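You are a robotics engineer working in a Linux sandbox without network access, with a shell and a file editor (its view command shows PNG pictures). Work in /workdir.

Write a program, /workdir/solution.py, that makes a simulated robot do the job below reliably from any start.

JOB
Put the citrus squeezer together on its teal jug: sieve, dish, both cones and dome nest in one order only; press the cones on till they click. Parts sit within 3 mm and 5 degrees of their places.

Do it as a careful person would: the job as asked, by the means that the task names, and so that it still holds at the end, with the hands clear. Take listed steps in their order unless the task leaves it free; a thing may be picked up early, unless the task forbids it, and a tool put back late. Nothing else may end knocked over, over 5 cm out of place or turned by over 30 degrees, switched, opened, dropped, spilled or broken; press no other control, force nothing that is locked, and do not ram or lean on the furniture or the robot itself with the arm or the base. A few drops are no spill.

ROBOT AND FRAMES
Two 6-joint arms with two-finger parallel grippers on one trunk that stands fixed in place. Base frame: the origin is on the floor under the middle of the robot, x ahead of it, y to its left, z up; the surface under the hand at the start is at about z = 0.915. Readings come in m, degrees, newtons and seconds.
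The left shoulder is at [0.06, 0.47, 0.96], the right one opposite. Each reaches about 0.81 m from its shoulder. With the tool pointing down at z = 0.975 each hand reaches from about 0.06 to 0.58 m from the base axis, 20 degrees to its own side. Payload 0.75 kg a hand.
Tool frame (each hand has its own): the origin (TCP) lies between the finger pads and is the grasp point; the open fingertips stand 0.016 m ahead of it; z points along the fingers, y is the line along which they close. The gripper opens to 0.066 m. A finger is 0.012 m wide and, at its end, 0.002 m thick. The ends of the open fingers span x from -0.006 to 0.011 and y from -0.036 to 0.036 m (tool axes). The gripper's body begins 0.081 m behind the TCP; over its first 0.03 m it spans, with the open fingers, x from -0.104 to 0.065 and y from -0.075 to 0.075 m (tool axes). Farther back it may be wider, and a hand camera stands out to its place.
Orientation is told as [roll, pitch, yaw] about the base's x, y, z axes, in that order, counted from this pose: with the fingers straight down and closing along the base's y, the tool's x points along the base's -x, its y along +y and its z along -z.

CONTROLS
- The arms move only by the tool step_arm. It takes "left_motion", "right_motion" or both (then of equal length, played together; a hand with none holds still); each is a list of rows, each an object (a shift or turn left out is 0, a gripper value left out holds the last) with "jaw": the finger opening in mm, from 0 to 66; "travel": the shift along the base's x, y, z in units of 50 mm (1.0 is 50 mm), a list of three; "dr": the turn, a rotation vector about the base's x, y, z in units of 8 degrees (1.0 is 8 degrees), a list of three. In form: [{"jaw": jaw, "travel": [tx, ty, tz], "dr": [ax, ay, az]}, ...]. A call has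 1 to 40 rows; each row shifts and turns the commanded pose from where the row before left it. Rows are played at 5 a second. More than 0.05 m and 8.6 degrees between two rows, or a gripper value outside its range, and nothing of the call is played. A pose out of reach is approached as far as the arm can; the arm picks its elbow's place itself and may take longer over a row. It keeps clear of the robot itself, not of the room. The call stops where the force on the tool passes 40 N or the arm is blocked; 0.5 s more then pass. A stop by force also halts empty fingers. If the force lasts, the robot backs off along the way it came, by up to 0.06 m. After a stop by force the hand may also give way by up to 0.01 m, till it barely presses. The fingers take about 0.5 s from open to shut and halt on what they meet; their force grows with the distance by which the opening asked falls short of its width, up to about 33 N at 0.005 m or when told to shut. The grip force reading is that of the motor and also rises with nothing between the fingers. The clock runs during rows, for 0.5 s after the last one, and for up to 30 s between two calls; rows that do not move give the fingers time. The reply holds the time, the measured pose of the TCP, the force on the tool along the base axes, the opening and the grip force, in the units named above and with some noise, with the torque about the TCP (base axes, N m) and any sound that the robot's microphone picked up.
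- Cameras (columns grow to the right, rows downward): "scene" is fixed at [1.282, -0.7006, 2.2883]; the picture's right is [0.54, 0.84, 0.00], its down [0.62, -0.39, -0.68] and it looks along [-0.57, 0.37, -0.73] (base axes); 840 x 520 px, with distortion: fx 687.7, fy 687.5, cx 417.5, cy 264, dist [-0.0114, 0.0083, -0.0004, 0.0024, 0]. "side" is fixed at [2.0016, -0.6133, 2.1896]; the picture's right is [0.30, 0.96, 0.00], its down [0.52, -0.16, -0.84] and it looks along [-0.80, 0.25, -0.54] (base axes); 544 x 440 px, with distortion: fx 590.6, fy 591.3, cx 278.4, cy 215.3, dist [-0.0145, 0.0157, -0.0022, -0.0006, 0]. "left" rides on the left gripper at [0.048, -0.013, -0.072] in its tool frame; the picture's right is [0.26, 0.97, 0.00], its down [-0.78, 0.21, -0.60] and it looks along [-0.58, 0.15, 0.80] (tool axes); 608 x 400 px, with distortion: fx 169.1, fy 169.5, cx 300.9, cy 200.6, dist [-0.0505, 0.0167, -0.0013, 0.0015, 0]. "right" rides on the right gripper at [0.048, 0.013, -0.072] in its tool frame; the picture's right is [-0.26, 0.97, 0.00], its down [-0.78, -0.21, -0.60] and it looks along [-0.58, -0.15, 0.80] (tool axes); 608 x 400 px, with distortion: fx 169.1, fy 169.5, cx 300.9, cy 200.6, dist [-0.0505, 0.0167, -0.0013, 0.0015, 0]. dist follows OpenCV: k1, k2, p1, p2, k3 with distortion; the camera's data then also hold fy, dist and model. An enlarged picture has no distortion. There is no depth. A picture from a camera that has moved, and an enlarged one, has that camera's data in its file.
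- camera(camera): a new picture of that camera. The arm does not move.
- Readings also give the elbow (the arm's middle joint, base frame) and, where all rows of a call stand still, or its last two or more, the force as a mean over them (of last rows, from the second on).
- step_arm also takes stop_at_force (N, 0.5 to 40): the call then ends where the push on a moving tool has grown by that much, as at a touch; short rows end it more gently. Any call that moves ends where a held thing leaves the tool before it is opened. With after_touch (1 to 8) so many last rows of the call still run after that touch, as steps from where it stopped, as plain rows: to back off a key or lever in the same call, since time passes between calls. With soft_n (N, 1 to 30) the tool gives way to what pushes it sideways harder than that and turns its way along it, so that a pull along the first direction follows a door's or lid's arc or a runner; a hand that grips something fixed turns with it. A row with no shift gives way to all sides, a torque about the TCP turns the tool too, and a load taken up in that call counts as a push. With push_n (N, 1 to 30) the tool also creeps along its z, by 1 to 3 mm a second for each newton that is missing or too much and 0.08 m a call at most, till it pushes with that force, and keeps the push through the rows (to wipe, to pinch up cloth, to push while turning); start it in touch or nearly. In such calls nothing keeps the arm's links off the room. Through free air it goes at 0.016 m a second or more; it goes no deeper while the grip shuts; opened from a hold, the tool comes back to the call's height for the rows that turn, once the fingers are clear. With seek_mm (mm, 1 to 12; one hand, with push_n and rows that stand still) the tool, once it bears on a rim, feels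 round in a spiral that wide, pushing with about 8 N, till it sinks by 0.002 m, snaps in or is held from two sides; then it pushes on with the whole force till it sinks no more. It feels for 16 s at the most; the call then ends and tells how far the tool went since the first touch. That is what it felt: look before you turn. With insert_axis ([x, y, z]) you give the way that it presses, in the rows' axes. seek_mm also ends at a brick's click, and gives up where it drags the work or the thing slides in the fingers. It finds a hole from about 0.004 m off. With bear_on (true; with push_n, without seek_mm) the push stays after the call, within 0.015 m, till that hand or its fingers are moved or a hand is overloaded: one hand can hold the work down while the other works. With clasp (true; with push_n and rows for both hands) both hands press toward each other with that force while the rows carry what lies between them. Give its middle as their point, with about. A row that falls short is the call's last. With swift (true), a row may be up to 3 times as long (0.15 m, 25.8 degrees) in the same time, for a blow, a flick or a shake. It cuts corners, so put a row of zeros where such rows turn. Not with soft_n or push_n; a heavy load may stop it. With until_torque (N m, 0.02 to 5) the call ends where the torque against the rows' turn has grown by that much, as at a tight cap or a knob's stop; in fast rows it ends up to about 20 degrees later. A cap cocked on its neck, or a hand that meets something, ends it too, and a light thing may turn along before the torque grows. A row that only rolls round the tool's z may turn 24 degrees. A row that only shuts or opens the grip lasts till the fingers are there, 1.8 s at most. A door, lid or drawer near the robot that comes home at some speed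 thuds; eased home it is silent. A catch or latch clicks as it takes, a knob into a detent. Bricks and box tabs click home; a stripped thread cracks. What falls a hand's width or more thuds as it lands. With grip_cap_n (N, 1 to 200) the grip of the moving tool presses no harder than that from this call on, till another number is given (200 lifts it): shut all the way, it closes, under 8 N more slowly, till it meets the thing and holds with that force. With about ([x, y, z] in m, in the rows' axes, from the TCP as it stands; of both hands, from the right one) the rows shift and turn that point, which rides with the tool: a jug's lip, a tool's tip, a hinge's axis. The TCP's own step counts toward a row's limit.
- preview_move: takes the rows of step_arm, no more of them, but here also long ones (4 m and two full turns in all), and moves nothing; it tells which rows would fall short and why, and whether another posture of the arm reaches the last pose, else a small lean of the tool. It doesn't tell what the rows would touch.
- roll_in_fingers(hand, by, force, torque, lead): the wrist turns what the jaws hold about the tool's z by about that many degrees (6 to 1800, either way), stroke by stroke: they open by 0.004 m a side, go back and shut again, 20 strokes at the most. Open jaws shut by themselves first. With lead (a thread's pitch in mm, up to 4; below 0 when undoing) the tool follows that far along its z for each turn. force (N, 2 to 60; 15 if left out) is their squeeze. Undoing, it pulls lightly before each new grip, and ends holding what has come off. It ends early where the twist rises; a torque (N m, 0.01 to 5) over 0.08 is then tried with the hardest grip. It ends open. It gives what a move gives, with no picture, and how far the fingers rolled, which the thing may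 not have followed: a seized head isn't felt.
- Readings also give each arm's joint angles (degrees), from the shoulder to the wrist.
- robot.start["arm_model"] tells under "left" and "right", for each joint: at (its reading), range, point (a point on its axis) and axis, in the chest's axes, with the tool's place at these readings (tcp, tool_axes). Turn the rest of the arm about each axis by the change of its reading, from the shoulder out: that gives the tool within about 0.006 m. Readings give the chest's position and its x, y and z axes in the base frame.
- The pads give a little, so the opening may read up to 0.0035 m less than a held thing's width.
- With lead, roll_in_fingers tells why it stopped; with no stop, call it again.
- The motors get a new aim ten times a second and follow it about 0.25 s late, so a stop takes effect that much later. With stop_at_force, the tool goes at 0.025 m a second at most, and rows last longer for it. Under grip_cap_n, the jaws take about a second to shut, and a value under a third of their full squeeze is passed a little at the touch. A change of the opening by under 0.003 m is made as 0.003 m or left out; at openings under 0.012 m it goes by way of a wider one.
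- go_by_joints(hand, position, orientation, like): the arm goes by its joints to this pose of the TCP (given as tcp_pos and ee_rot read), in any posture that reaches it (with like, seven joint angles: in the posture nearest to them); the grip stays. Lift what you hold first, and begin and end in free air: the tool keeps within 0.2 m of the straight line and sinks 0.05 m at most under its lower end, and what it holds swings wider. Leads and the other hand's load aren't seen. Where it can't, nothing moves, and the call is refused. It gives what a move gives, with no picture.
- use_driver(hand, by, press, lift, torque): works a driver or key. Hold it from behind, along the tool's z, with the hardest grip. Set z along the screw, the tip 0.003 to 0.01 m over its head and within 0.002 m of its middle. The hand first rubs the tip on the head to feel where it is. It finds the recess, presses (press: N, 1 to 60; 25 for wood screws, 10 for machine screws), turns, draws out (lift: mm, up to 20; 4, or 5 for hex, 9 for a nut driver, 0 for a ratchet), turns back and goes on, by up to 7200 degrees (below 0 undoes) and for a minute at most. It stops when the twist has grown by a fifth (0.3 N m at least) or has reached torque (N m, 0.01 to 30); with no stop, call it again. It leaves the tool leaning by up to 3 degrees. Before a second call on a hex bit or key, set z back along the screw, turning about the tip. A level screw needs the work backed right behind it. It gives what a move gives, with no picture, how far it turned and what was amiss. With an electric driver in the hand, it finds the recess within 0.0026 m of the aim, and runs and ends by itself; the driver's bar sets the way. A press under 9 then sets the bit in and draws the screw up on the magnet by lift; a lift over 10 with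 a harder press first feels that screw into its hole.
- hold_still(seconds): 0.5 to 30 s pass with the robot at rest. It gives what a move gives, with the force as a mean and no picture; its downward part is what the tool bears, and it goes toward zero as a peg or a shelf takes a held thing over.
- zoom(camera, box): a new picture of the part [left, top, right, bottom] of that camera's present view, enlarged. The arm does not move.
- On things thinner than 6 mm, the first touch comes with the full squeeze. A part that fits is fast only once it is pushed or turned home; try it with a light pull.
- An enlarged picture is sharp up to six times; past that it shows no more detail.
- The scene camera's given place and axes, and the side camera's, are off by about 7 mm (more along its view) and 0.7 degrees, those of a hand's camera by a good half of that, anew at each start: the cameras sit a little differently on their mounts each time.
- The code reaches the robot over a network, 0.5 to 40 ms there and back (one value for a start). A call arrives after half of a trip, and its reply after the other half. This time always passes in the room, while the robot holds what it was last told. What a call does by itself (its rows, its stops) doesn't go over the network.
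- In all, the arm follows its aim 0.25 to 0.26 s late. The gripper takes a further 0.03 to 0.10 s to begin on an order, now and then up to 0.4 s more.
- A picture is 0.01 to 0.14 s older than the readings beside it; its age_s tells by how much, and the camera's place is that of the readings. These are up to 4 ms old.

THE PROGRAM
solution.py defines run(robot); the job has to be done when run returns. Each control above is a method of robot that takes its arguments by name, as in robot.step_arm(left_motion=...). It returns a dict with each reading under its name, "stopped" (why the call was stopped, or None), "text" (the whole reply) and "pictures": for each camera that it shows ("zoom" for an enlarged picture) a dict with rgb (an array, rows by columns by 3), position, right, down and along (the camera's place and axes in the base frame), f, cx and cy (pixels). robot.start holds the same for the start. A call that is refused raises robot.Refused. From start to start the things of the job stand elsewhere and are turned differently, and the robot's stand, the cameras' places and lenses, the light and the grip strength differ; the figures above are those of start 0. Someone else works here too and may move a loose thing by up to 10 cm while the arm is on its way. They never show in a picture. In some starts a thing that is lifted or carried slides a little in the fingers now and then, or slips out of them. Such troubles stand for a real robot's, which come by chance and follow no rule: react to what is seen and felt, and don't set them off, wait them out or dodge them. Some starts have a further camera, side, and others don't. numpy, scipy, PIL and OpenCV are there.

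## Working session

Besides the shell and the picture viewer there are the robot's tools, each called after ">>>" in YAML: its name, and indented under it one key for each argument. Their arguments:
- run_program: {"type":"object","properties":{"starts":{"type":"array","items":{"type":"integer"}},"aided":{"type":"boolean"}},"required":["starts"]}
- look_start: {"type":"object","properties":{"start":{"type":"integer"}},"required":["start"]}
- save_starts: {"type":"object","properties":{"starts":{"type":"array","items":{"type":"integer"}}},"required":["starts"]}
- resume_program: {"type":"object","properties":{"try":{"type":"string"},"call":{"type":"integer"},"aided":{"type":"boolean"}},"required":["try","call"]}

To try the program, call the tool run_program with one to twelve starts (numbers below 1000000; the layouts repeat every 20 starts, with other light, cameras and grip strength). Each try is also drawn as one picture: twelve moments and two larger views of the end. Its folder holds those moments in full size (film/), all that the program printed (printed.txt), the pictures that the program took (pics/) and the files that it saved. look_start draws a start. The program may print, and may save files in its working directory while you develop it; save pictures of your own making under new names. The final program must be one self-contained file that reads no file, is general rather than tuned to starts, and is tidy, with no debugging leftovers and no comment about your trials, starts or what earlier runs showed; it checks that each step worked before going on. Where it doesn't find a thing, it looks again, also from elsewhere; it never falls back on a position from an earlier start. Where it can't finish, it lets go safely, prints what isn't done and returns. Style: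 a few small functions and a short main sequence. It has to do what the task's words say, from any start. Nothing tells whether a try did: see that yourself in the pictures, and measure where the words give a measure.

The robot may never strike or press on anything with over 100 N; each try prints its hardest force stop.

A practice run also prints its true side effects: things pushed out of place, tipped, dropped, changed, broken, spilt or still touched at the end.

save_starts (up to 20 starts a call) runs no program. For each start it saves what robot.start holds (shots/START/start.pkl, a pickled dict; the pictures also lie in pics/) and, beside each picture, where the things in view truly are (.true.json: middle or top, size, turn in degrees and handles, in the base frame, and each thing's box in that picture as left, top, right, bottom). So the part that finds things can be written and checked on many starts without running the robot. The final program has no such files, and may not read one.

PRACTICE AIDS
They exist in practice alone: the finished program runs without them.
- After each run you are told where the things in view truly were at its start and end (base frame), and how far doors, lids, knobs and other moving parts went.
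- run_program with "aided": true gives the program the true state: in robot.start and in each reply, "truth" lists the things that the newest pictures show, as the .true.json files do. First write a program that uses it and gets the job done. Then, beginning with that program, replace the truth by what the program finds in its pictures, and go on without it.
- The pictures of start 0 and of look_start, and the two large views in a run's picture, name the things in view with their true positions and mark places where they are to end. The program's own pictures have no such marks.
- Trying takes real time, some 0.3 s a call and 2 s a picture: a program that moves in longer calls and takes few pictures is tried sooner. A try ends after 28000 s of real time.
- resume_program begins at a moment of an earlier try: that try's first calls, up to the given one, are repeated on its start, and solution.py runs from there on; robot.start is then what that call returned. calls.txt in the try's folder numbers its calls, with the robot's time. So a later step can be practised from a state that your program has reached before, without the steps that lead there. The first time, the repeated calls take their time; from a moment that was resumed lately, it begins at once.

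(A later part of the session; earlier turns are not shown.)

```bash
cd /workdir; wc -l dev/src/*.py; cat dev/src/f_job.py
```

```text
   56 dev/src/a_head.py
  138 dev/src/b_parts.py
  129 dev/src/c_vision.py
  169 dev/src/d_arm.py
  137 dev/src/e_hand.py
  244 dev/src/f_job.py
  873 total
ATTEMPTS = 4
OUT_OF_REACH = 1000
SEARCH_SPOTS = (((0.40, 0.22), (0.46, 0.03)), ((0.36, 0.38), (0.54, 0.22), (0.34, 0.05)))


def stance(hand, part, foot, tilt, side, obstacles):
    """Cost and orientation of the best way to hold the part at that place with the tool so tilted."""
    choices, hull = [], Fingers(opening(part)).hull()
    for swing in (0, 15, -15, 30, -30, 45, -45, 60, -60):
        axes = tool_axes(hand.bearing(foot)[0] + swing, tilt)
        tcp = grasp_point(part, foot, axes, side)
        points = tcp + hull @ axes.T
        gap = min((np.maximum(length((points - pose.foot)[:, :2]) - shape.radius, points[:, 2] - pose.at(shape.height)[2]).min()
                   for shape, pose in obstacles), default=1)
        cost = abs(swing) / 4 + 3000 * max(0, 0.022 - gap) + OUT_OF_REACH * (not hand.reaches(tcp + 0.015 * UP, axes))
        choices.append((cost + 50 * tcp[0], axes))
    return min(choices, key=lambda choice: choice[0])


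class Job:
    """The two hands and what they know of the table."""

    def __init__(self, robot):
        self.hands = [Hand(robot, side) for side in ('left', 'right')]
        self.base = JUG         # the top of the squeezer as it stands so far
        self.poses = {}         # of that top and of the loose parts, as last seen

    def obstacles(self, *but):
        return [(part.shape, pose) for part, pose in self.poses.items() if part not in but]

    def seat(self, part):
        return self.poses[self.base].at(part.seat - self.base.seat)

    def look(self, hand, wanted):
        """Looks for the wanted things, and for any others that have been moved. Gives those that it did not find."""
        view, missing = hand.view(), list(wanted)
        for part in [part for part in self.poses if part not in wanted and part is not hand.holds] + missing:
            feet = sightings(view, part, TABLE + part.seat * (part is self.base))
            if part in self.poses:
                if part in wanted and part is not self.base:
                    feet += [foot for foot in sightings(view, part, TABLE + part.seat) if length(foot - self.seat(part)) < 0.03]
                feet.sort(key=lambda foot: length(foot - self.poses[part].foot))
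                if part not in wanted and feet and length(feet[0] - self.poses[part].foot) < 0.03:
                    continue
            pose = next(filter(None, (hand.recognise(part, foot) for foot in feet)), None)
            if pose:
                self.poses[part] = pose
                missing = [other for other in missing if other is not part]
        return missing

    def search(self, wanted):
        """Looks over the table, with both hands and from more and more places, until the wanted things are found."""
        for spots in SEARCH_SPOTS:
            for hand in self.hands:
                for x, y in spots:
                    if wanted or not hand.calibrated:
                        self.make_way_for(hand)
                        hand.look_at(np.array([x, y * np.sign(hand.shoulder[1]), TABLE]))
                        hand.calibrate()
                        wanted = self.look(hand, wanted)
        if wanted:
            raise Trouble(f'the {wanted[0].name} was not found')

    def make_way_for(self, hand):
        for other in self.hands:
            if other is not hand:
                other.park()

    def plan(self, hand, part, goal):
        """Cost, tilt and side of the best grasp with which the hand takes the part to the goal."""
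        choices = []
        for tilt in range(15, 60, 5):
            for side in (1, -1) if part.grip_offset else (1,):
                taking = stance(hand, part, self.poses[part].foot, tilt, side, self.obstacles(part))[0]
                leaving = stance(hand, part, goal, tilt, side, self.obstacles(part, self.base))[0]
                choices.append((taking + leaving + abs(tilt - 20) * (1 + (tilt > 35)), tilt, side))
        return min(choices)

    def free_spot(self, part):
        """A clear place on the table that both hands reach."""
        spots = np.array([[x, y, TABLE] for x in np.arange(0.36, 0.5, 0.01) for y in np.arange(-0.12, 0.121, 0.01)])
        stretch = np.max([hand.bearing(spots.T)[1] for hand in self.hands], 0)
        room = np.min([length((spots - pose.foot)[:, :2]) - shape.radius for shape, pose in self.obstacles(part)], 0)
        return spots[np.argmin(stretch + 3 * np.maximum(0, part.shape.radius + 0.045 - room))]

    def pick(self, hand, part, goal):
        self.make_way_for(hand)
        hand.look_at(self.poses[part].foot)
        if self.look(hand, [part]):
            raise Trouble(f'the {part.name} is not where it was')
        cost, tilt, side = self.plan(hand, part, goal)
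        if cost >= OUT_OF_REACH:
            raise Trouble(f'the {part.name} is out of the {hand.side} hand\'s reach')
        axes = stance(hand, part, self.poses[part].foot, tilt, side, self.obstacles(part))[1]
        hand.close_on(part, self.poses[part], axes, side)
        hand.move(hand.tcp + 0.03 * UP, hand.axes)
        hand.check_hold()

    def carry(self, hand, spot, extra=0.0):
        """Takes the held part, just clear of everything else, to where the camera sees the spot beside it."""
        tallest = max(pose.at(shape.height)[2] for shape, pose in self.obstacles(hand.holds))
        hand.look_at(spot, 0.09 * hand.grasp()[1], tallest + 0.04 + length(hand.pose_in_hand.foot) + extra)

    def put_down(self, hand):
        """Stands the held part on a clear place on the table."""
        part = hand.holds
        self.carry(hand, self.free_spot(part))
        self.look(hand, [])
        hand.check_hold()
        spot = self.free_spot(part)
        axes = stance(hand, part, spot, *hand.grasp(), self.obstacles(part))[1]
        hand.hold_at(np.r_[spot[:2], hand.held.foot[2]], axes, 0.008)
        hand.hold_at(spot + 0.02 * UP, axes, 0.003)
        hand.lower(hand.tcp - 0.045 * UP)
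        self.poses[part] = Pose(hand.held.foot)
        hand.let_go(part)

    def fetch(self, part):
        """Picks the part up and gives the hand that has it. One hand passes it to the other if need be."""
        hand = min(self.hands, key=lambda hand: self.plan(hand, part, self.seat(part))[0])
        if self.plan(hand, part, self.seat(part))[0] > 110:
            giver, hand = (min(self.hands, key=lambda hand: hand.bearing(place)[1])
                           for place in (self.poses[part].foot, self.seat(part)))
            if giver is not hand:
                self.pick(giver, part, self.free_spot(part))
                self.put_down(giver)
        self.pick(hand, part, self.seat(part))
        return hand

    def gauge(self, hand, doubt=0.002):
        """Sees the held part and the squeezer in one picture, and gives how far the part is from its seat."""
        part, shape, pose = hand.holds, self.base.shape, self.poses[self.base]
        view = hand.view(part.shape.ball(hand.held, 0.008), shape.ball(pose, 0.006))
        hand.check_hold(view, [shape.cover(pose)])
        pose, match = fit(view, shape, pose, doubt, doubt, 1.5, [hand.fingers_hide, part.shape.cover(hand.held)])
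        if match < 0.4:
            raise Trouble('lost sight of the jug')
        self.poses[self.base] = pose
        return hand.held.foot - self.seat(part)

    def approach(self, hand):
        """Finds the squeezer afresh and brings the held part over it. Gives the tool's orientation for that."""
        part = hand.holds
        for extra in (0, 0.08):
            self.carry(hand, self.poses[self.base].at(self.base.shape.height), extra)
            if not self.look(hand, [self.base]):
                break
        else:
            raise Trouble('the jug is not where it was')
        hand.check_hold()
        cost, axes = stance(hand, part, self.seat(part), *hand.grasp(), self.obstacles(part, self.base))
        clear = self.base.seat + self.base.shape.height - part.seat
        for gap in np.arange(clear + 0.025, part.entry + 0.015, -0.035):
            hand.hold_at(self.seat(part) + gap * UP, axes, 0.003)
            self.gauge(hand, 0.004)
        return axes

    def engage(self, hand, axes):
        """Centres the held part just above the squeezer and lets it in, feeling a little to each side if it catches."""
        part = hand.holds
        for across in ((0, 0), (0, 0), (1, 0), (-1, 0), (0, 1), (0, -1)):
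            bias = 0.0015 * axes[:, :2] @ across * [1, 1, 0]
            for _ in range(4):
                hand.hold_at(self.seat(part) + bias + (part.entry + 0.003) * UP, axes, 0.0006)
                if length((self.gauge(hand) - bias)[:2]) < 0.0008:
                    break
            if hand.held.axis[2] < np.cos(np.radians(6)):
                raise Trouble(f'the {part.name} cannot be held upright over the jug')
            hand.lower(hand.tcp + self.seat(part) + bias + (part.entry - 0.004) * UP - hand.held.foot)
            if self.gauge(hand)[2] < part.entry - 0.002:
                return
        raise Trouble(f'the {part.name} does not go on')

    def sink(self, hand):
        part = hand.holds
        for _ in range(3):
            hand.lower(hand.tcp + self.seat(part) + part.let_go * UP - hand.held.foot)
            if self.gauge(hand)[2] < part.let_go + 0.002:
                return
        raise Trouble(f'the {part.name} does not go down')

    def check_seated(self, hand, part):
        shape, below, seat = self.base.shape, self.poses[self.base], Pose(self.seat(part), self.poses[self.base].axis)
        view = hand.view(part.shape.ball(seat, 0.008), shape.ball(below, 0.008))
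        pose, match = fit(view, part.shape, seat, 0.002, 0.002, 3, [hand.fingers_hide, shape.cover(below)])
        self.poses[self.base] = fit(view, shape, below, 0.002, 0.002, 0.5, [hand.fingers_hide, part.shape.cover(pose)])[0]
        self.poses[part] = pose
        if match < 0.35 or length(pose.foot - self.seat(part)) > 0.003 or pose.axis @ below.axis < np.cos(np.radians(4)):
            raise Trouble(f'the {part.name} does not sit right')

    def set_on(self, hand):
        part = hand.holds
        self.engage(hand, self.approach(hand))
        self.sink(hand)
        self.poses[part] = Pose(self.seat(part))
        if part.shoulder:
            hand.press_home(part, self.seat(part))
        hand.let_go(part)
        if part.shoulder:
            top, pose = dish_with(part), self.poses[self.base]
        else:
            self.check_seated(hand, part)
            top, pose = part, self.poses[part]
        del self.poses[self.base], self.poses[part]
        self.base, self.poses[top] = top, Pose(pose.foot)

    def free_hands(self):
        for hand in self.hands:
            if hand.has_grip():
                self.put_down(hand)
            elif hand.holds or hand.tcp[2] < TRAVEL_HEIGHT - 0.05:
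                hand.holds = None
                hand.grip(min(hand.width + 0.012, 0.066))
            hand.rise()

    def add(self, part):
        """Puts the part on the squeezer. After a mishap it finds the things again and starts over."""
        for attempt in range(ATTEMPTS):
            try:
                if attempt:
                    self.free_hands()
                    self.search([self.base, part])
                return self.set_on(self.fetch(part))
            except Trouble as trouble:
                print(f'With the {part.name}: {trouble}.')
        raise Trouble(f'the {part.name} and what comes after it are not on the jug')

    def withdraw(self):
        self.free_hands()
        for hand in self.hands:
            hand.park()


def run(robot):
    job = Job(robot)
    try:
        job.search([JUG, *ORDER])
        for part in ORDER:
            job.add(part)
    except Trouble as trouble:
        print(f'Not done: {trouble}.')
    job.withdraw()
```

```bash
cd /workdir; cat dev/src/a_head.py dev/src/b_parts.py dev/src/d_arm.py
```

```text
"""Puts the citrus squeezer together on its jug: sieve, dish, lime cone, lemon cone, dome.

Every part is a body of revolution, and its place is found by fitting its outline to a picture.
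The arms' readings hold only over short ways, so each grasp and each setting-down is steered
by the camera on the hand that does it. Lengths are in metres and angles in degrees.
"""
from dataclasses import dataclass
from typing import NamedTuple, Optional

import cv2
import numpy as np
from scipy.ndimage import gaussian_filter1d
from scipy.spatial.transform import Rotation

TABLE = 0.915
UP = np.array([0.0, 0.0, 1.0])
TOOL_DOWN = np.diag([-1.0, 1.0, -1.0])
TIPS = 0.016          # the fingertips stand this far ahead of the tool point
HAND_LENGTH = 0.2     # wrist to tool point
ARM_REACH = 0.58      # shoulder to wrist, a little short of a straight elbow
TRAVEL_HEIGHT = TABLE + 0.22


class Trouble(Exception):
    """A step has not worked."""


def length(v):
    return np.linalg.norm(v, axis=-1)


def unit(v):
    return v / np.maximum(length(v), 1e-12)[..., None]


def turn(vector):
    """The matrix of a rotation vector given in radians."""
    return Rotation.from_rotvec(vector).as_matrix()


def turn_between(a, b):
    """The rotation vector, in radians, that takes orientation a to orientation b."""
    return Rotation.from_matrix(b @ a.T).as_rotvec()


def frame(axis):
    """Rows of a right-handed frame whose third row is the axis."""
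    first = unit(np.cross([0, 1, 0] if abs(axis[1]) < 0.9 else [1, 0, 0], axis))
    return np.array([first, np.cross(axis, first), axis])


def tool_axes(heading, tilt):
    """The tool pointing down, tilted outward along the heading, with the fingers closing level."""
    return Rotation.from_euler('yz', [-tilt, heading], degrees=True).as_matrix() @ TOOL_DOWN


class Pose(NamedTuple):
    """The middle of a part's underside, and the direction of its axis."""
    foot: np.ndarray
    axis: np.ndarray = UP

    def at(self, height):
        return self.foot + height * self.axis


class Shape:
    """A body of revolution: its section in mm, and which of the section's corners and sides show as edges."""

    def __init__(self, section, corners, sides, ribbed=False, clear=False):
        self.section, self.corners, self.sides = np.array(section) / 1000, corners, sides
        self.ribbed, self.clear = ribbed, clear
        self.radius, self.height = self.section.max(0)
        self.solid = np.zeros((160, 400), np.uint8)
        cv2.fillPoly(self.solid, [np.int32(np.array(section)[:, ::-1] * 64 + [72, 0])], 1, shift=4)
        self.solid = cv2.erode(self.solid, np.ones((3, 3)))

    def hides(self, pose, points, eye):
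        rays = points[:, None] + unit(eye - points)[:, None] * np.arange(0.001, 0.1, 0.001)[:, None] - pose.foot
        height = rays @ pose.axis
        radius = length(rays - height[..., None] * pose.axis)
        return self.solid[(radius * 4000 + 0.5).clip(0, 159).astype(int), (height * 4000 + 5).clip(0, 399).astype(int)].any(1)

    def cover(self, pose):
        """A test of which points it hides from an eye."""
        return lambda points, eye: self.hides(pose, points, eye) & (not self.clear)

    def ball(self, pose, margin):
        """Middle and radius of a ball round it."""
        return pose.at(self.height / 2), np.hypot(self.radius, self.height / 3) + margin

    def edges(self, pose, eye):
        """Points on the edges that the eye sees, and at each the direction across the edge."""
        axes = frame(pose.axis)
        local_eye, points, normals = axes @ (eye - pose.foot), [], []
        for radius, height in self.section[self.corners]:
            angle = np.linspace(0, 2 * np.pi, int(24 + radius * 1500), endpoint=False)
            points.append(np.c_[radius * np.cos(angle), radius * np.sin(angle), 0 * angle + height])
            normals.append(np.cross(np.c_[-np.sin(angle), np.cos(angle), 0 * angle], points[-1] - local_eye))
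        for side in self.sides:
            low, high = self.section[side:side + 2]
            out, up = unit((high - low)[::-1] * [1, -1])
            count = max(2, int(length(high - low) / 0.0015))
            radius, height = (low + (np.arange(count)[:, None] + 0.5) / count * (high - low)).T
            cosine = (out * radius + up * (height - local_eye[2])) / (out * length(local_eye[:2]) + 1e-9)
            for sign in (1, -1):
                angle = np.arctan2(local_eye[1], local_eye[0]) + sign * np.arccos(cosine.clip(-1, 1))
                points.append(np.c_[radius * np.cos(angle), radius * np.sin(angle), height][abs(cosine) < 1])
                normals.append(np.c_[out * np.cos(angle), out * np.sin(angle), 0 * angle + up][abs(cosine) < 1])
        points, normals = np.vstack(points) @ axes + pose.foot, np.vstack(normals) @ axes
        seen = ~self.hides(pose, points, eye)
        return points[seen], normals[seen]


class Fingers:
    """The two tapered fingers at some opening, in the tool's frame."""
    radius, height, ribbed = 0.04, 0.0, False

    def __init__(self, opening):
        self.opening = opening

    def section(self, back):
        """Least and greatest x, and least and greatest distance from the middle, so far behind the tips."""
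        half = self.opening / 2
        return -0.002 - 0.375 * back, 0.008 + 0.173 * back, half + 0.105 * back, half + 0.0014 + 0.517 * back

    def edges(self, pose, eye):
        back = np.linspace(0, 0.025, 26)
        low, high, inner, outer = self.section(back)
        tip = np.c_[np.linspace(low[0], high[0], 14), np.full(14, inner[0]), np.full(14, TIPS)]
        lines = [line * [1, side, 1] + pose.foot for side in (1, -1)
                 for line in (np.c_[high, outer, TIPS - back], np.c_[low, inner, TIPS - back], tip)]
        return np.vstack(lines), np.vstack([np.cross(line[1] - line[0], line - eye) for line in lines])

    def contain(self, points, margin):
        back = TIPS - points[..., 2]
        low, high, inner, outer = self.section(back)
        x, y = points[..., 0], abs(points[..., 1])
        return (back > -margin) & (x > low - margin) & (x < high + margin) & (y > inner) & (y < outer + margin)

    def hull(self):
        """Points on the outside of the fingers, the gripper's body and its camera."""
        back = np.linspace(0, 0.08, 9)
        low, high, _, outer = self.section(back)
        points = [np.c_[x, side * outer.clip(0, 0.075), TIPS - back] for x in (low, high) for side in (1, -1)]
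        points += [[x, y, -0.081] for x in np.linspace(-0.104, 0.065, 6) for y in np.linspace(-0.075, 0.075, 6)]
        points += [[x, y, z] for x, z in ((0.066, -0.058), (0.09, -0.085)) for y in (-0.04, 0, 0.04)]
        return np.vstack(points)


@dataclass(frozen=True)
class Part:
    name: str
    shape: Shape
    hue: Optional[float]        # of the patch by which it is noticed; none for white
    patch: tuple                # radius and height of that patch
    seat: float = 0.0           # height of its foot in the finished squeezer
    entry: float = 0.007        # how far it slides down into or over the part below
    let_go: float = 0.001       # how far above its seat the fingers leave it
    grip_height: float = 0.0    # of the fingertips' lowest corner
    grip_width: float = 0.0
    grip_offset: float = 0.0    # from the axis; not zero for a grasp of the wall
    shoulder: float = 0.0       # height at which a cone is gripped to press it home


BOWL = [(0, 0), (30.6, 0), (30.6, 7), (35, 7), (35, 21), (32.2, 21), (32.2, 10), (28.4, 10)]
DISH_FLOOR = BOWL + [(28.4, 4.5), (23, 4.5), (23, 6)]
LIME_SIDE = [(14.8, 0), (14.7, 14), (14.3, 18), (12.9, 22), (11, 26), (7.7, 30), (4.4, 32.5), (0, 34)]
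LEMON_SIDE = [(23, 0), (22.5, 20), (22, 25), (20.4, 30), (18, 35), (14.5, 40), (9.7, 45), (0, 50)]

JUG = Part('jug', Shape([(0, 0), (35, 0), (35, 4.5), (35, 46), (32.2, 46), (32.2, 4), (0, 4)], [1, 2, 3, 4], [2]),
           hue=178, patch=(0.035, 0.035))
SIEVE = Part('sieve', Shape(BOWL + [(28.4, 4), (0, 4)], [1, 3, 4, 5, 6, 7, 8], [1, 3]),
             hue=None, patch=(0.032, 0.019), seat=0.039, grip_height=0.0115, grip_width=0.0028, grip_offset=0.0336)
DISH = Part('dish', Shape(DISH_FLOOR + [(4.9, 6), (4.9, 26), (3.5, 28), (0, 28)], [1, 3, 4, 5, 6, 7, 8, 10, 11, 13], [1, 3, 11]),
            hue=20, patch=(0.035, 0.015), seat=0.053, grip_height=0.009, grip_width=0.0098)
LIME = Part('lime cone', Shape([(0, 0), *LIME_SIDE], [1], range(1, 8), ribbed=True),
            hue=95, patch=(0.015, 0.015), seat=0.059, entry=0.022, let_go=0.003,
            grip_height=0.004, grip_width=0.029, shoulder=0.015)
LEMON = Part('lemon cone', Shape([(0, 0), *LEMON_SIDE], [1], range(1, 8), ribbed=True),
             hue=55, patch=(0.023, 0.022), seat=0.059, entry=0.028, let_go=0.01,
             grip_height=0.004, grip_width=0.045, shoulder=0.025)
DOME = Part('dome', Shape([(0, 0), (30.6, 0), (30.6, 7), (35, 7), (35, 10.2), (32, 10.2), (32, 35), (21.5, 48.4), (8.6, 48.4),
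                           (8.6, 61.5), (7.5, 63), (0, 63)], [1, 3, 4, 5, 6, 7, 8, 9], [5, 6, 8], clear=True),
            hue=178, patch=(0.0095, 0.057), seat=0.067, grip_height=0.0505, grip_width=0.0172)
ORDER = (SIEVE, DISH, LIME, LEMON, DOME)


def dish_with(cone):
    """The dish and a cone in it, as one part."""
    lift = cone.seat - DISH.seat
    section = DISH_FLOOR + [1000 * (point + [0, lift]) for point in cone.shape.section[1:]]
    return Part('dish', Shape(section, [3, 4, 5, 6, 7, 8], [3]), cone.hue, (cone.patch[0], cone.patch[1] + lift), DISH.seat)


class Linkage:
    """Kinematics of one arm."""
    JOINTS = [0, 1, 3, 4, 5, 6]

    def __init__(self, start, side):
        model, chest = start['arm_model'][side], np.array(start['chest position'])
        self.zero = np.array(model['at'])[self.JOINTS]
        self.points = np.array(model['point'])[self.JOINTS] + chest
        self.axes = unit(np.array(model['axis'], float)[self.JOINTS])
        self.tcp, self.tool = np.array(model['tcp']) + chest, np.array(model['tool_axes']).T

    def forward(self, angles):
        """Tool point, tool axes and Jacobian."""
        rotation, shift, axes, points = np.eye(3), np.zeros(3), [], []
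        for axis, point, step in zip(self.axes, self.points, turn(self.axes * np.radians(angles - self.zero)[:, None])):
            axes.append(rotation @ axis)
            points.append(rotation @ point + shift)
            shift, rotation = shift + rotation @ (point - step @ point), rotation @ step
        tcp = rotation @ self.tcp + shift
        return tcp, rotation @ self.tool, np.c_[np.cross(axes, tcp - points), axes].T

    def inverse(self, tcp, axes, angles):
        for _ in range(12):
            here, turned, jacobian = self.forward(angles)
            error = np.r_[tcp - here, turn_between(turned, axes)]
            if length(error) < 1e-5:
                break
            step = np.linalg.solve(jacobian.T @ jacobian + 1e-5 * np.eye(6), jacobian.T @ error)
            angles = angles + np.degrees(step).clip(-15, 15)
        return angles


class Arm:
    """One arm. Friction holds each joint short of its aim, so the aims are set ahead by that much."""
    PLAY = np.array([0.1, 1.0, 0.3, 0.17, 0.17, 0.17])
    GIVE = np.array([0.25, 0.29, 0.145, 0.3, 0.25, 0.3])        # degrees for each newton-metre
    FINE_JOINTS = [0, 2, 4]     # waist, elbow and wrist; the shoulder sticks too much for small steps

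    def __init__(self, robot, side):
        self.robot, self.side, self.linkage = robot, side, Linkage(robot.start, side)
        self.shoulder = self.linkage.points[1]
        self.lean = np.eye(3)       # from the tool's orientation as read to the true one
        self.clicked = False
        self.read(robot.start)
        self.aim = self.angles
        self.way = np.zeros(6)      # the way in which each joint was last driven

    def read(self, reply):
        self.reply, self.width = reply, reply[self.side + '_gripper_width']
        self.clicked |= 'heard: ' in reply['text'] and 'snap' in reply['text']
        self.tcp = np.array(reply[self.side + '_tcp_pos'])
        self.read_axes = Rotation.from_euler('xyz', reply[self.side + '_ee_rot'], degrees=True).as_matrix() @ TOOL_DOWN
        angles = np.array(reply[self.side + '_joint angles'])[Linkage.JOINTS]
        self.angles = self.linkage.inverse(self.tcp, self.read_axes, angles)

    @property
    def axes(self):
        return self.lean @ self.read_axes

    def play_rows(self, rows):
        self.read(self.robot.step_arm(**{self.side + '_motion': rows}))
        if self.reply['stopped']:
            self.aim, self.way = self.angles, np.zeros(6)
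            raise Trouble(self.reply['stopped'])

    def grip(self, opening):
        self.play_rows([{'jaw': 1000 * opening}, {}])

    def rows_for(self, change, way):
        """The rows that turn the joints by the change and leave each of them driven the given way."""
        start, before, _ = self.linkage.forward(self.aim)
        self.aim, self.way = self.aim + change + (way - self.way) * self.PLAY, way
        end, after, _ = self.linkage.forward(self.aim)
        travel, spin = (end - start) / 0.05, np.degrees(turn_between(before, after)) / 8
        count = int(max(length(travel), length(spin)) * 1.02) + 1
        return count * [{'travel': list(travel / count), 'dr': list(spin / count)}]

    def move(self, tcp, axes, stride=0.02):
        """Goes in a straight line to within a few millimetres of a pose."""
        shift, spin = tcp - self.tcp, turn_between(self.axes, axes)
        count = int(max(length(shift) / stride, np.degrees(length(spin)) / 4)) + 1
        angles, rows = self.angles, []
        for share in np.linspace(0, 1, count + 1)[1:]:
            goal = self.linkage.inverse(self.tcp + share * shift, self.lean.T @ turn(share * spin) @ self.axes, angles)
            change, angles = goal - angles, goal
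            rows += self.rows_for(change, np.sign(change) * (abs(change) > 0.15 * self.PLAY / count))
        for first in range(0, len(rows), 40):
            self.play_rows(rows[first:first + 40])

    def nudge(self, shift):
        """Shifts the tool point by a few millimetres."""
        jacobian, change = self.linkage.forward(self.angles)[2][:3], np.zeros(6)
        change[self.FINE_JOINTS] = np.linalg.solve(jacobian[:, self.FINE_JOINTS], shift)
        way = np.sign(change) * (abs(change) * length(jacobian.T) > 0.0003)
        self.play_rows(self.rows_for(0.85 * np.degrees(change) * abs(way), way))

    def settle(self, tcp, axes, tolerance):
        """Goes to a pose and corrects until the readings agree with it."""
        for _ in range(8):
            miss = tcp - self.tcp
            if length(miss) > 0.007 or np.degrees(length(turn_between(self.axes, axes))) > 2:
                self.move(tcp, axes)
            else:
                self.nudge(miss)
            if length((tcp - self.tcp) * [1, 1, 0.6]) < tolerance:
                break

    def ease(self, aim, way):
        """Takes the push off by going back to an earlier aim."""
        self.play_rows(self.rows_for(aim - self.aim - (way - self.way) * self.PLAY, way) + [{}])

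    def lower(self, goal):
        """Goes down in short steps to the goal, or until something is in the way."""
        trail = []
        while self.tcp[2] > goal[2] + 0.0007:
            trail.append((self.tcp[2], self.aim, self.way))
            self.nudge(np.r_[(goal - self.tcp)[:2], max(goal[2] - self.tcp[2], -0.0025)])
            if len(trail) >= 4 and trail[-4][0] - self.tcp[2] < 0.001:
                return self.ease(*trail[-4][1:])

    def press(self):
        """Pushes straight down, harder and harder, until a click is heard or the push is as hard as is safe."""
        before, give = (self.aim, self.way), -self.GIVE * self.linkage.forward(self.angles)[2][2]
        for _ in range(12):
            if self.clicked or length(self.reply[self.side + '_contact_force']) > 34:
                break
            self.play_rows(self.rows_for(2.5 * give, np.sign(give) * (abs(give) > 0.01)) + [{}])
        self.ease(*before)

    def bearing(self, point):
        """Heading and level distance from the shoulder."""
        x, y = point[0] - self.shoulder[0], point[1] - self.shoulder[1]
        return np.degrees(np.arctan2(y, x)), np.hypot(x, y)

    def reaches(self, tcp, axes):
        return length(tcp - HAND_LENGTH * axes[:, 2] - self.shoulder) < ARM_REACH

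    def within_reach(self, tcp, axes):
        """The orientation, tilted outward as far as it takes to reach the point."""
        outward = unit(np.cross(tcp - self.shoulder, UP))
        for _ in range(60):
            if self.reaches(tcp, axes):
                break
            axes = turn(np.radians(1) * outward) @ axes
        return axes

    def rise(self, height=TRAVEL_HEIGHT):
        top = np.r_[self.tcp[:2], height]
        if self.tcp[2] < height - 0.015:
            self.move(top, self.within_reach(top, self.axes))

    def look_at(self, spot, aside=0.0, height=TRAVEL_HEIGHT):
        """Goes, at that height, to where the camera sees the spot past the fingers and so far to one side."""
        for tilt in range(15, 65, 3):
            axes = tool_axes(self.bearing(spot)[0], tilt)
            tcp = spot - axes @ [0.025, aside, 0]
            tcp += axes[:, 2] * (height - tcp[2]) / axes[2, 2]
            if self.reaches(tcp, axes):
                break
        self.rise(height)
        self.settle(tcp, axes, 0.015)

    def park(self):
        home = np.array([0.3, self.shoulder[1], TRAVEL_HEIGHT + 0.02])
        if length(self.tcp - home) > 0.05:
            self.rise()
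            self.settle(home, tool_axes(0, 0), 0.03)
```

```bash
cd /workdir; cat dev/src/c_vision.py dev/src/e_hand.py
```

```text
class View:
    """An undistorted picture and the place that it was taken from."""

    def __init__(self, picture, eye, axes):
        self.rgb, self.eye, self.axes = picture['rgb'].astype(np.float32), eye, axes
        self.f, self.middle = picture['f'], np.array([picture['cx'], picture['cy']])
        self.size = np.array(self.rgb.shape[1::-1])
        smooth = cv2.GaussianBlur(self.rgb, (0, 0), 0.9)
        grey = smooth.mean(2, keepdims=True)
        self.tones = np.dstack([grey, 1.2 * (smooth - grey)]) / np.float32(np.percentile(grey, 80) + 5)
        self.tints = (smooth - grey) / (grey + 10)

    def project(self, points):
        local = (points - self.eye) @ self.axes.T
        return local[..., :2] / np.maximum(local[..., 2:], 1e-3) * self.f + self.middle

    def sample(self, image, pixels):
        pixels = pixels.astype(np.float32)
        return cv2.remap(image, pixels[..., 0], pixels[..., 1], cv2.INTER_LINEAR, borderMode=cv2.BORDER_REPLICATE)

    def contains(self, pixels):
        return ((pixels > 3) & (pixels < self.size - 4)).all(-1)


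def colour_match(rgb, hue):
    """From 0 to 1, how much each pixel of a picture of the table has that hue (or none)."""
    grey = rgb.mean(2)
    balanced = cv2.GaussianBlur(rgb / np.median(rgb[grey >= np.median(grey)], axis=0), (0, 0), 0.8)
    hues, saturation, value = cv2.split(cv2.cvtColor(balanced.astype(np.float32), cv2.COLOR_RGB2HSV))
    coloured = ((saturation - 0.15) / 0.2).clip(0, 1) * (value > 0.06)
    return 1 - coloured if hue is None else coloured * np.exp(-(((hues - hue + 180) % 360 - 180) / 20) ** 4)


def sightings(view, part, height):
    """Up to three places, the likeliest first, where the part may stand with its foot at that height."""
    pitch, (radius, rise) = 0.002, part.patch
    grid = np.stack(np.meshgrid(np.arange(0.15, 0.65, pitch), np.arange(-0.6, 0.6, pitch), [height + rise]), -1)[:, :, 0]
    pixels = view.project(grid)
    match = view.sample(colour_match(view.rgb, part.hue), pixels) * view.contains(pixels)
    span = np.arange(-int(2 * radius / pitch), int(2 * radius / pitch) + 1) * pitch
    around = span + 1j * span[:, None]

    def mean(image, weights):
        return cv2.filter2D(image.astype(np.float32), -1, (weights / abs(weights).sum()).astype(np.float32))

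    score = mean(match, 1.0 * (abs(around) < 0.85 * radius))
    if part.hue is None:
        grey = view.sample(view.tones[..., 0], pixels)
        down, across = np.gradient(grey)
        slope = (across + 1j * down) ** 2 * view.contains(pixels)
        slope /= abs(slope) + 0.02 ** 2
        ring = np.exp(-((abs(around) - radius) / 0.004) ** 2 + 2j * np.angle(around))
        score = score ** 6 * 0.64 * (mean(slope.real, ring.real) + mean(slope.imag, ring.imag))
        score *= mean(grey, 1.0 * (abs(around) < 0.7 * radius)) < mean(grey, abs(ring))
    else:
        score -= mean(match, 1.0 * (abs(abs(around) - 1.7 * radius) < 0.3 * radius))
    peaks = np.argwhere((score == cv2.dilate(score, np.ones((21, 21)))) & (score > (0.3 if part.hue is None else 0.5)))
    return [grid[tuple(peak)] - rise * UP for peak in sorted(peaks, key=lambda peak: -score[tuple(peak)])[:3]]


def edge_evidence(view, shape, pose, pivot, reach, covers):
    """Searches across each modelled edge, so many pixels to either side, for edges in the picture.

    Gives their offsets and strengths, and how many pixels each modelled edge moves with the pose.
    """
    points, normals = shape.edges(pose, view.eye)
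    seen = view.contains(view.project(points))
    for hides in covers:
        seen &= ~hides(points, view.eye)
    if seen.sum() < 12:
        return np.zeros((1, 2 * reach - 1)), np.zeros((1, 2 * reach - 1)), np.zeros((1, 5))
    points, across = points[seen], unit(normals[seen] @ view.axes[:2].T)
    local = (points - view.eye) @ view.axes.T
    shift = np.c_[across, -(across * local[:, :2]).sum(1) / local[:, 2]] @ view.axes * (view.f / local[:, 2:])
    jacobian = np.c_[shift, np.cross(points - pose.at(pivot), shift) @ frame(pose.axis)[:2].T]
    steps = np.arange(-reach, reach + 1)
    lines = view.project(points)[:, None] + steps[:, None] * across[:, None]
    strips = np.array([view.sample(view.tones, lines + k * across[:, None, ::-1] * [1, -1]) for k in (-4, -2, 0, 2, 4)])
    slope = length(np.gradient(strips.mean(0), axis=1))
    texture = gaussian_filter1d((np.diff(strips, axis=0) ** 2).sum(3).mean(0), 1.5, axis=1)[:, 1:-1]
    before, here, after = slope[:, :-2], slope[:, 1:-1], slope[:, 2:]
    peak = (here > before) & (here >= after)
    strengths = peak * here ** 2 / (here ** 2 + 0.003 ** 2 + 0.75 * texture)
    if shape.ribbed:        # the tint changes at the outline, but not at a rib
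        inside, outside = (view.sample(view.tints, lines[:, 1:-1] + k * across[:, None]) for k in (-3, 3))
        strengths *= (length(inside - outside) / 0.25).clip(0, 1) ** 2
    offsets = steps[1:-1] + peak * 0.5 * (before - after) / np.minimum(before - 2 * here + after, -1e-9)
    return offsets, strengths, jacobian


def displaced(pose, change, pivot):
    axis = turn(change[3:] @ frame(pose.axis)[:2]) @ pose.axis
    return Pose(pose.at(pivot) + change[:3] - pivot * axis, axis)


def fit(view, shape, pose, aside, depth, tilt, covers=(), grip=None):
    """The pose near the given one at which the shape's edges best match the picture, and the share that match.

    aside, depth and tilt say how uncertain the given pose is across and along the line of sight, and in its axis.
    What is gripped at some height slides downward instead, and swings about that height.
    """
    random, sight = np.random.default_rng(0), pose.at(shape.height / 2) - view.eye
    scale, total = view.f / max(sight @ view.axes[2], 0.02), np.zeros(5)
    pivot, way = (shape.height / 2, unit(sight)) if grip is None else (grip, UP)
    prior = np.diag([aside] * 3 + [np.radians(tilt)] * 2) ** 2
    prior[:3, :3] += (depth ** 2 - aside ** 2) * np.outer(way, way)
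    for share in (1, 0.5):
        spread = share * scale * (max(aside, depth * length(np.cross(way, unit(sight)))) + shape.radius * (depth / length(sight) + np.radians(tilt) / 2))
        reach = int(2.5 * spread) + 6
        _, strengths, jacobian = edge_evidence(view, shape, pose, pivot, reach, covers)
        change, covariance = np.zeros(5), prior * share ** 2
        for blur in np.geomspace(max(spread / 5, 1.5), 1.2, 7):
            table = gaussian_filter1d(cv2.dilate(np.float32(strengths), np.ones((1, 2 * int(blur) + 1))), 0.6 * blur, axis=1)
            trials = random.multivariate_normal(change, covariance, 1500)
            scores = table[np.arange(len(table)), (trials @ jacobian.T + reach - 0.5).clip(0, 2 * reach - 2).astype(int)].mean(1)
            scores -= 0.004 * ((trials + total) @ np.linalg.inv(prior) * (trials + total)).sum(1)
            best = trials[np.argsort(scores)[-40:]]
            change, covariance = best.mean(0), 1.5 * np.cov(best.T) + 0.03 * covariance
        pose, total = displaced(pose, change, pivot), total + change
    for blur in (2.5, 2.0, 1.5, 1.2, 1.0):
        offsets, strengths, jacobian = edge_evidence(view, shape, pose, pivot, 8, covers)
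        strengths = strengths * np.exp(-0.5 * (offsets / blur) ** 2)
        offset, weight = offsets[np.arange(len(offsets)), strengths.argmax(1)], strengths.max(1)
        stiffness = 2 * np.linalg.inv(prior)
        change = np.linalg.solve(jacobian.T * weight @ jacobian + stiffness, jacobian.T @ (weight * offset) - stiffness @ total)
        pose, total = displaced(pose, change, pivot), total + change
    return pose, weight.mean()


def grasp_point(part, foot, axes, side):
    """Where the tool point is when it holds the part with that foot; side chooses the wall."""
    corner = 0.005 * abs(axes[2, 0])
    return foot + (part.grip_height + corner) * UP + axes @ [-0.003, side * part.grip_offset, -TIPS]


def opening(part):
    return part.grip_width + (0.02 if part.grip_width < 0.02 else 0.014)


class Hand(Arm):
    """An arm with its camera, and the part that it holds."""

    def __init__(self, robot, side):
        super().__init__(robot, side)
        self.lens = robot.start['pictures'][side]
        self.lens_axes = np.array([self.lens[key] for key in ('right', 'down', 'along')]) @ self.axes
        self.lens_place = (self.lens['position'] - self.tcp) @ self.axes
        self.lens_error, self.calibrated = np.zeros(3), False
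        self.holds, self.pose_in_hand = None, None

    @property
    def held(self):
        return Pose(self.tcp + self.axes @ self.pose_in_hand.foot, self.axes @ self.pose_in_hand.axis)

    @held.setter
    def held(self, pose):
        self.pose_in_hand = Pose((pose.foot - self.tcp) @ self.axes, pose.axis @ self.axes)

    def view(self, *balls):
        """A picture that takes in the given balls (middle, radius), or else all that the camera sees."""
        size = np.array(self.lens['rgb'].shape[1::-1])
        low, extent = np.zeros(2), size
        if balls:
            points = np.vstack([middle + radius * sign * self.lens_axes[:2] @ self.axes.T for middle, radius in balls for sign in (1, -1)])
            local = ((points - self.tcp) @ self.axes - self.lens_place + self.lens_error) @ self.lens_axes.T
            pixels = local[:, :2] / np.maximum(local[:, 2:], 0.01) * self.lens['f'] + [self.lens['cx'], self.lens['cy']]
            pixels = pixels.clip(0, size)
            extent = size * max(*(np.ptp(pixels, axis=0) / size), 1 / 5)
            low = ((pixels.min(0) + pixels.max(0) - extent) / 2).clip(0, size - extent)
        picture = self.robot.zoom(camera=self.side, box=[int(v) for v in (*low, *(low + extent))])['pictures']['zoom']
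        eye = self.tcp + self.lean @ (picture['position'] - self.tcp) - self.axes @ self.lens_error
        return View(picture, eye, np.array([picture[key] for key in ('right', 'down', 'along')]) @ self.lean.T)

    def calibrate(self):
        """Finds from the open fingers where the camera truly sits on the hand."""
        if self.calibrated:
            return
        view = self.view((self.tcp, 0.05))
        view.eye, view.axes = (view.eye - self.tcp) @ self.axes, view.axes @ self.axes
        pose, match = fit(view, Fingers(self.width), Pose(np.zeros(3)), 0.005, 0.006, 0.01)
        if match > 0.55:
            self.lens_error, self.calibrated = pose.foot, True

    def fingers_hide(self, points, eye):
        rays = eye + unit(points - eye)[:, None] * np.minimum(np.arange(0.04, 0.12, 0.001), length(points - eye)[:, None])[..., None]
        return Fingers(self.width).contain((rays - self.tcp) @ self.axes, 0.0008).any(1)

    def level_by(self, part, pose):
        """Corrects the tool's orientation by a part that stands upright, and gives that part's corrected pose."""
        if part.shape.ribbed:
            return Pose(pose.foot)
        correction = turn(np.cross(pose.axis, UP))
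        self.lean = correction @ self.lean
        return Pose(self.tcp + correction @ (pose.foot - self.tcp))

    def recognise(self, part, foot):
        """The part's pose, if a closer look shows it standing about there."""
        view = self.view(part.shape.ball(Pose(foot), 0.026))
        pose, match = fit(view, part.shape, Pose(foot), 0.005, 0.015, 1.5 if part.shape.ribbed else 4)
        if match > 0.5 and abs(pose.foot[2] - foot[2]) < 0.035 and pose.axis[2] > np.cos(np.radians(12)):
            return self.level_by(part, pose)
        return None

    def close_on(self, part, pose, axes, side):
        """Goes down to the part in stages, looking at each, and takes hold of it."""
        above = part.shape.height - part.grip_height
        self.grip(opening(part))
        for height, doubt in ((above + 0.03, 0.005), (above + 0.006, 0.002), (0.005, 0.002)):
            tcp = grasp_point(part, pose.foot, axes, side) + height * UP
            self.settle(tcp, self.within_reach(tcp, axes), doubt / 2)
            view = self.view(part.shape.ball(pose, 0.012))
            pose, match = fit(view, part.shape, pose, doubt, 1.5 * doubt, 1 if part.shape.ribbed else 2, [self.fingers_hide])
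            if match < 0.35:
                raise Trouble(f'lost sight of the {part.name}')
            pose = self.level_by(part, pose)
        self.settle(grasp_point(part, pose.foot, axes, side), self.axes, 0.0008)
        self.grip(0)
        self.holds, self.held = part, pose
        self.pose_in_hand.foot[1] = -side * part.grip_offset

    def has_grip(self):
        return self.holds and 0.4 * self.holds.grip_width < self.width < self.holds.grip_width + 0.003

    def check_hold(self, view=None, covers=()):
        """Sees how the held part sits in the fingers now."""
        part = self.holds
        if not self.has_grip():
            raise Trouble(f'the {part.name} is not in the fingers')
        view, covers = view or self.view(part.shape.ball(self.held, 0.014)), [self.fingers_hide, *covers]
        still = fit(view, part.shape, self.held, 0.001, 0.001, 1.5, covers, part.grip_height)
        slid = fit(view, part.shape, self.held, 0.002, 0.005, 8, covers, part.grip_height)
        self.held, match = slid if slid[1] > still[1] + 0.05 else still
        if match < 0.3:
            raise Trouble(f'the {part.name} has slipped too far')

    def grasp(self):
        """The tilt of the tool at which the held part is upright, and which of its walls is held."""
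        foot, axis = self.pose_in_hand
        return np.degrees(np.arctan2(-axis[0], -axis[2])), -1 if foot[1] > 0.01 else 1

    def hold_at(self, foot, axes, tolerance):
        """Brings the held part's foot to that place, as nearly upright as the arm can hold it there."""
        axes = turn(np.cross(axes @ self.pose_in_hand.axis, UP)) @ axes
        axes = self.within_reach(foot - axes @ self.pose_in_hand.foot, axes)
        self.settle(foot - axes @ self.pose_in_hand.foot, axes, tolerance)

    def let_go(self, part):
        """Opens the fingers and lifts them off the part."""
        self.holds = None
        self.grip(opening(part) - 0.006)
        top = self.tcp + (part.shape.height - part.grip_height + 0.02) * UP
        self.move(top, self.within_reach(top, self.axes))

    def press_home(self, cone, seat):
        """Lets the cone drop onto its seat, grips it where it tapers, and presses until it clicks."""
        self.holds, self.clicked = None, False
        for shoulder in (cone.shoulder, cone.shoulder + 0.005):
            self.grip(cone.grip_width + 0.008)
            self.settle(grasp_point(cone, seat + (shoulder - cone.grip_height) * UP, self.axes, 1), self.axes, 0.001)
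            self.grip(0)
            self.press()
            if self.clicked:
                return
        raise Trouble(f'the {cone.name} did not click')
```

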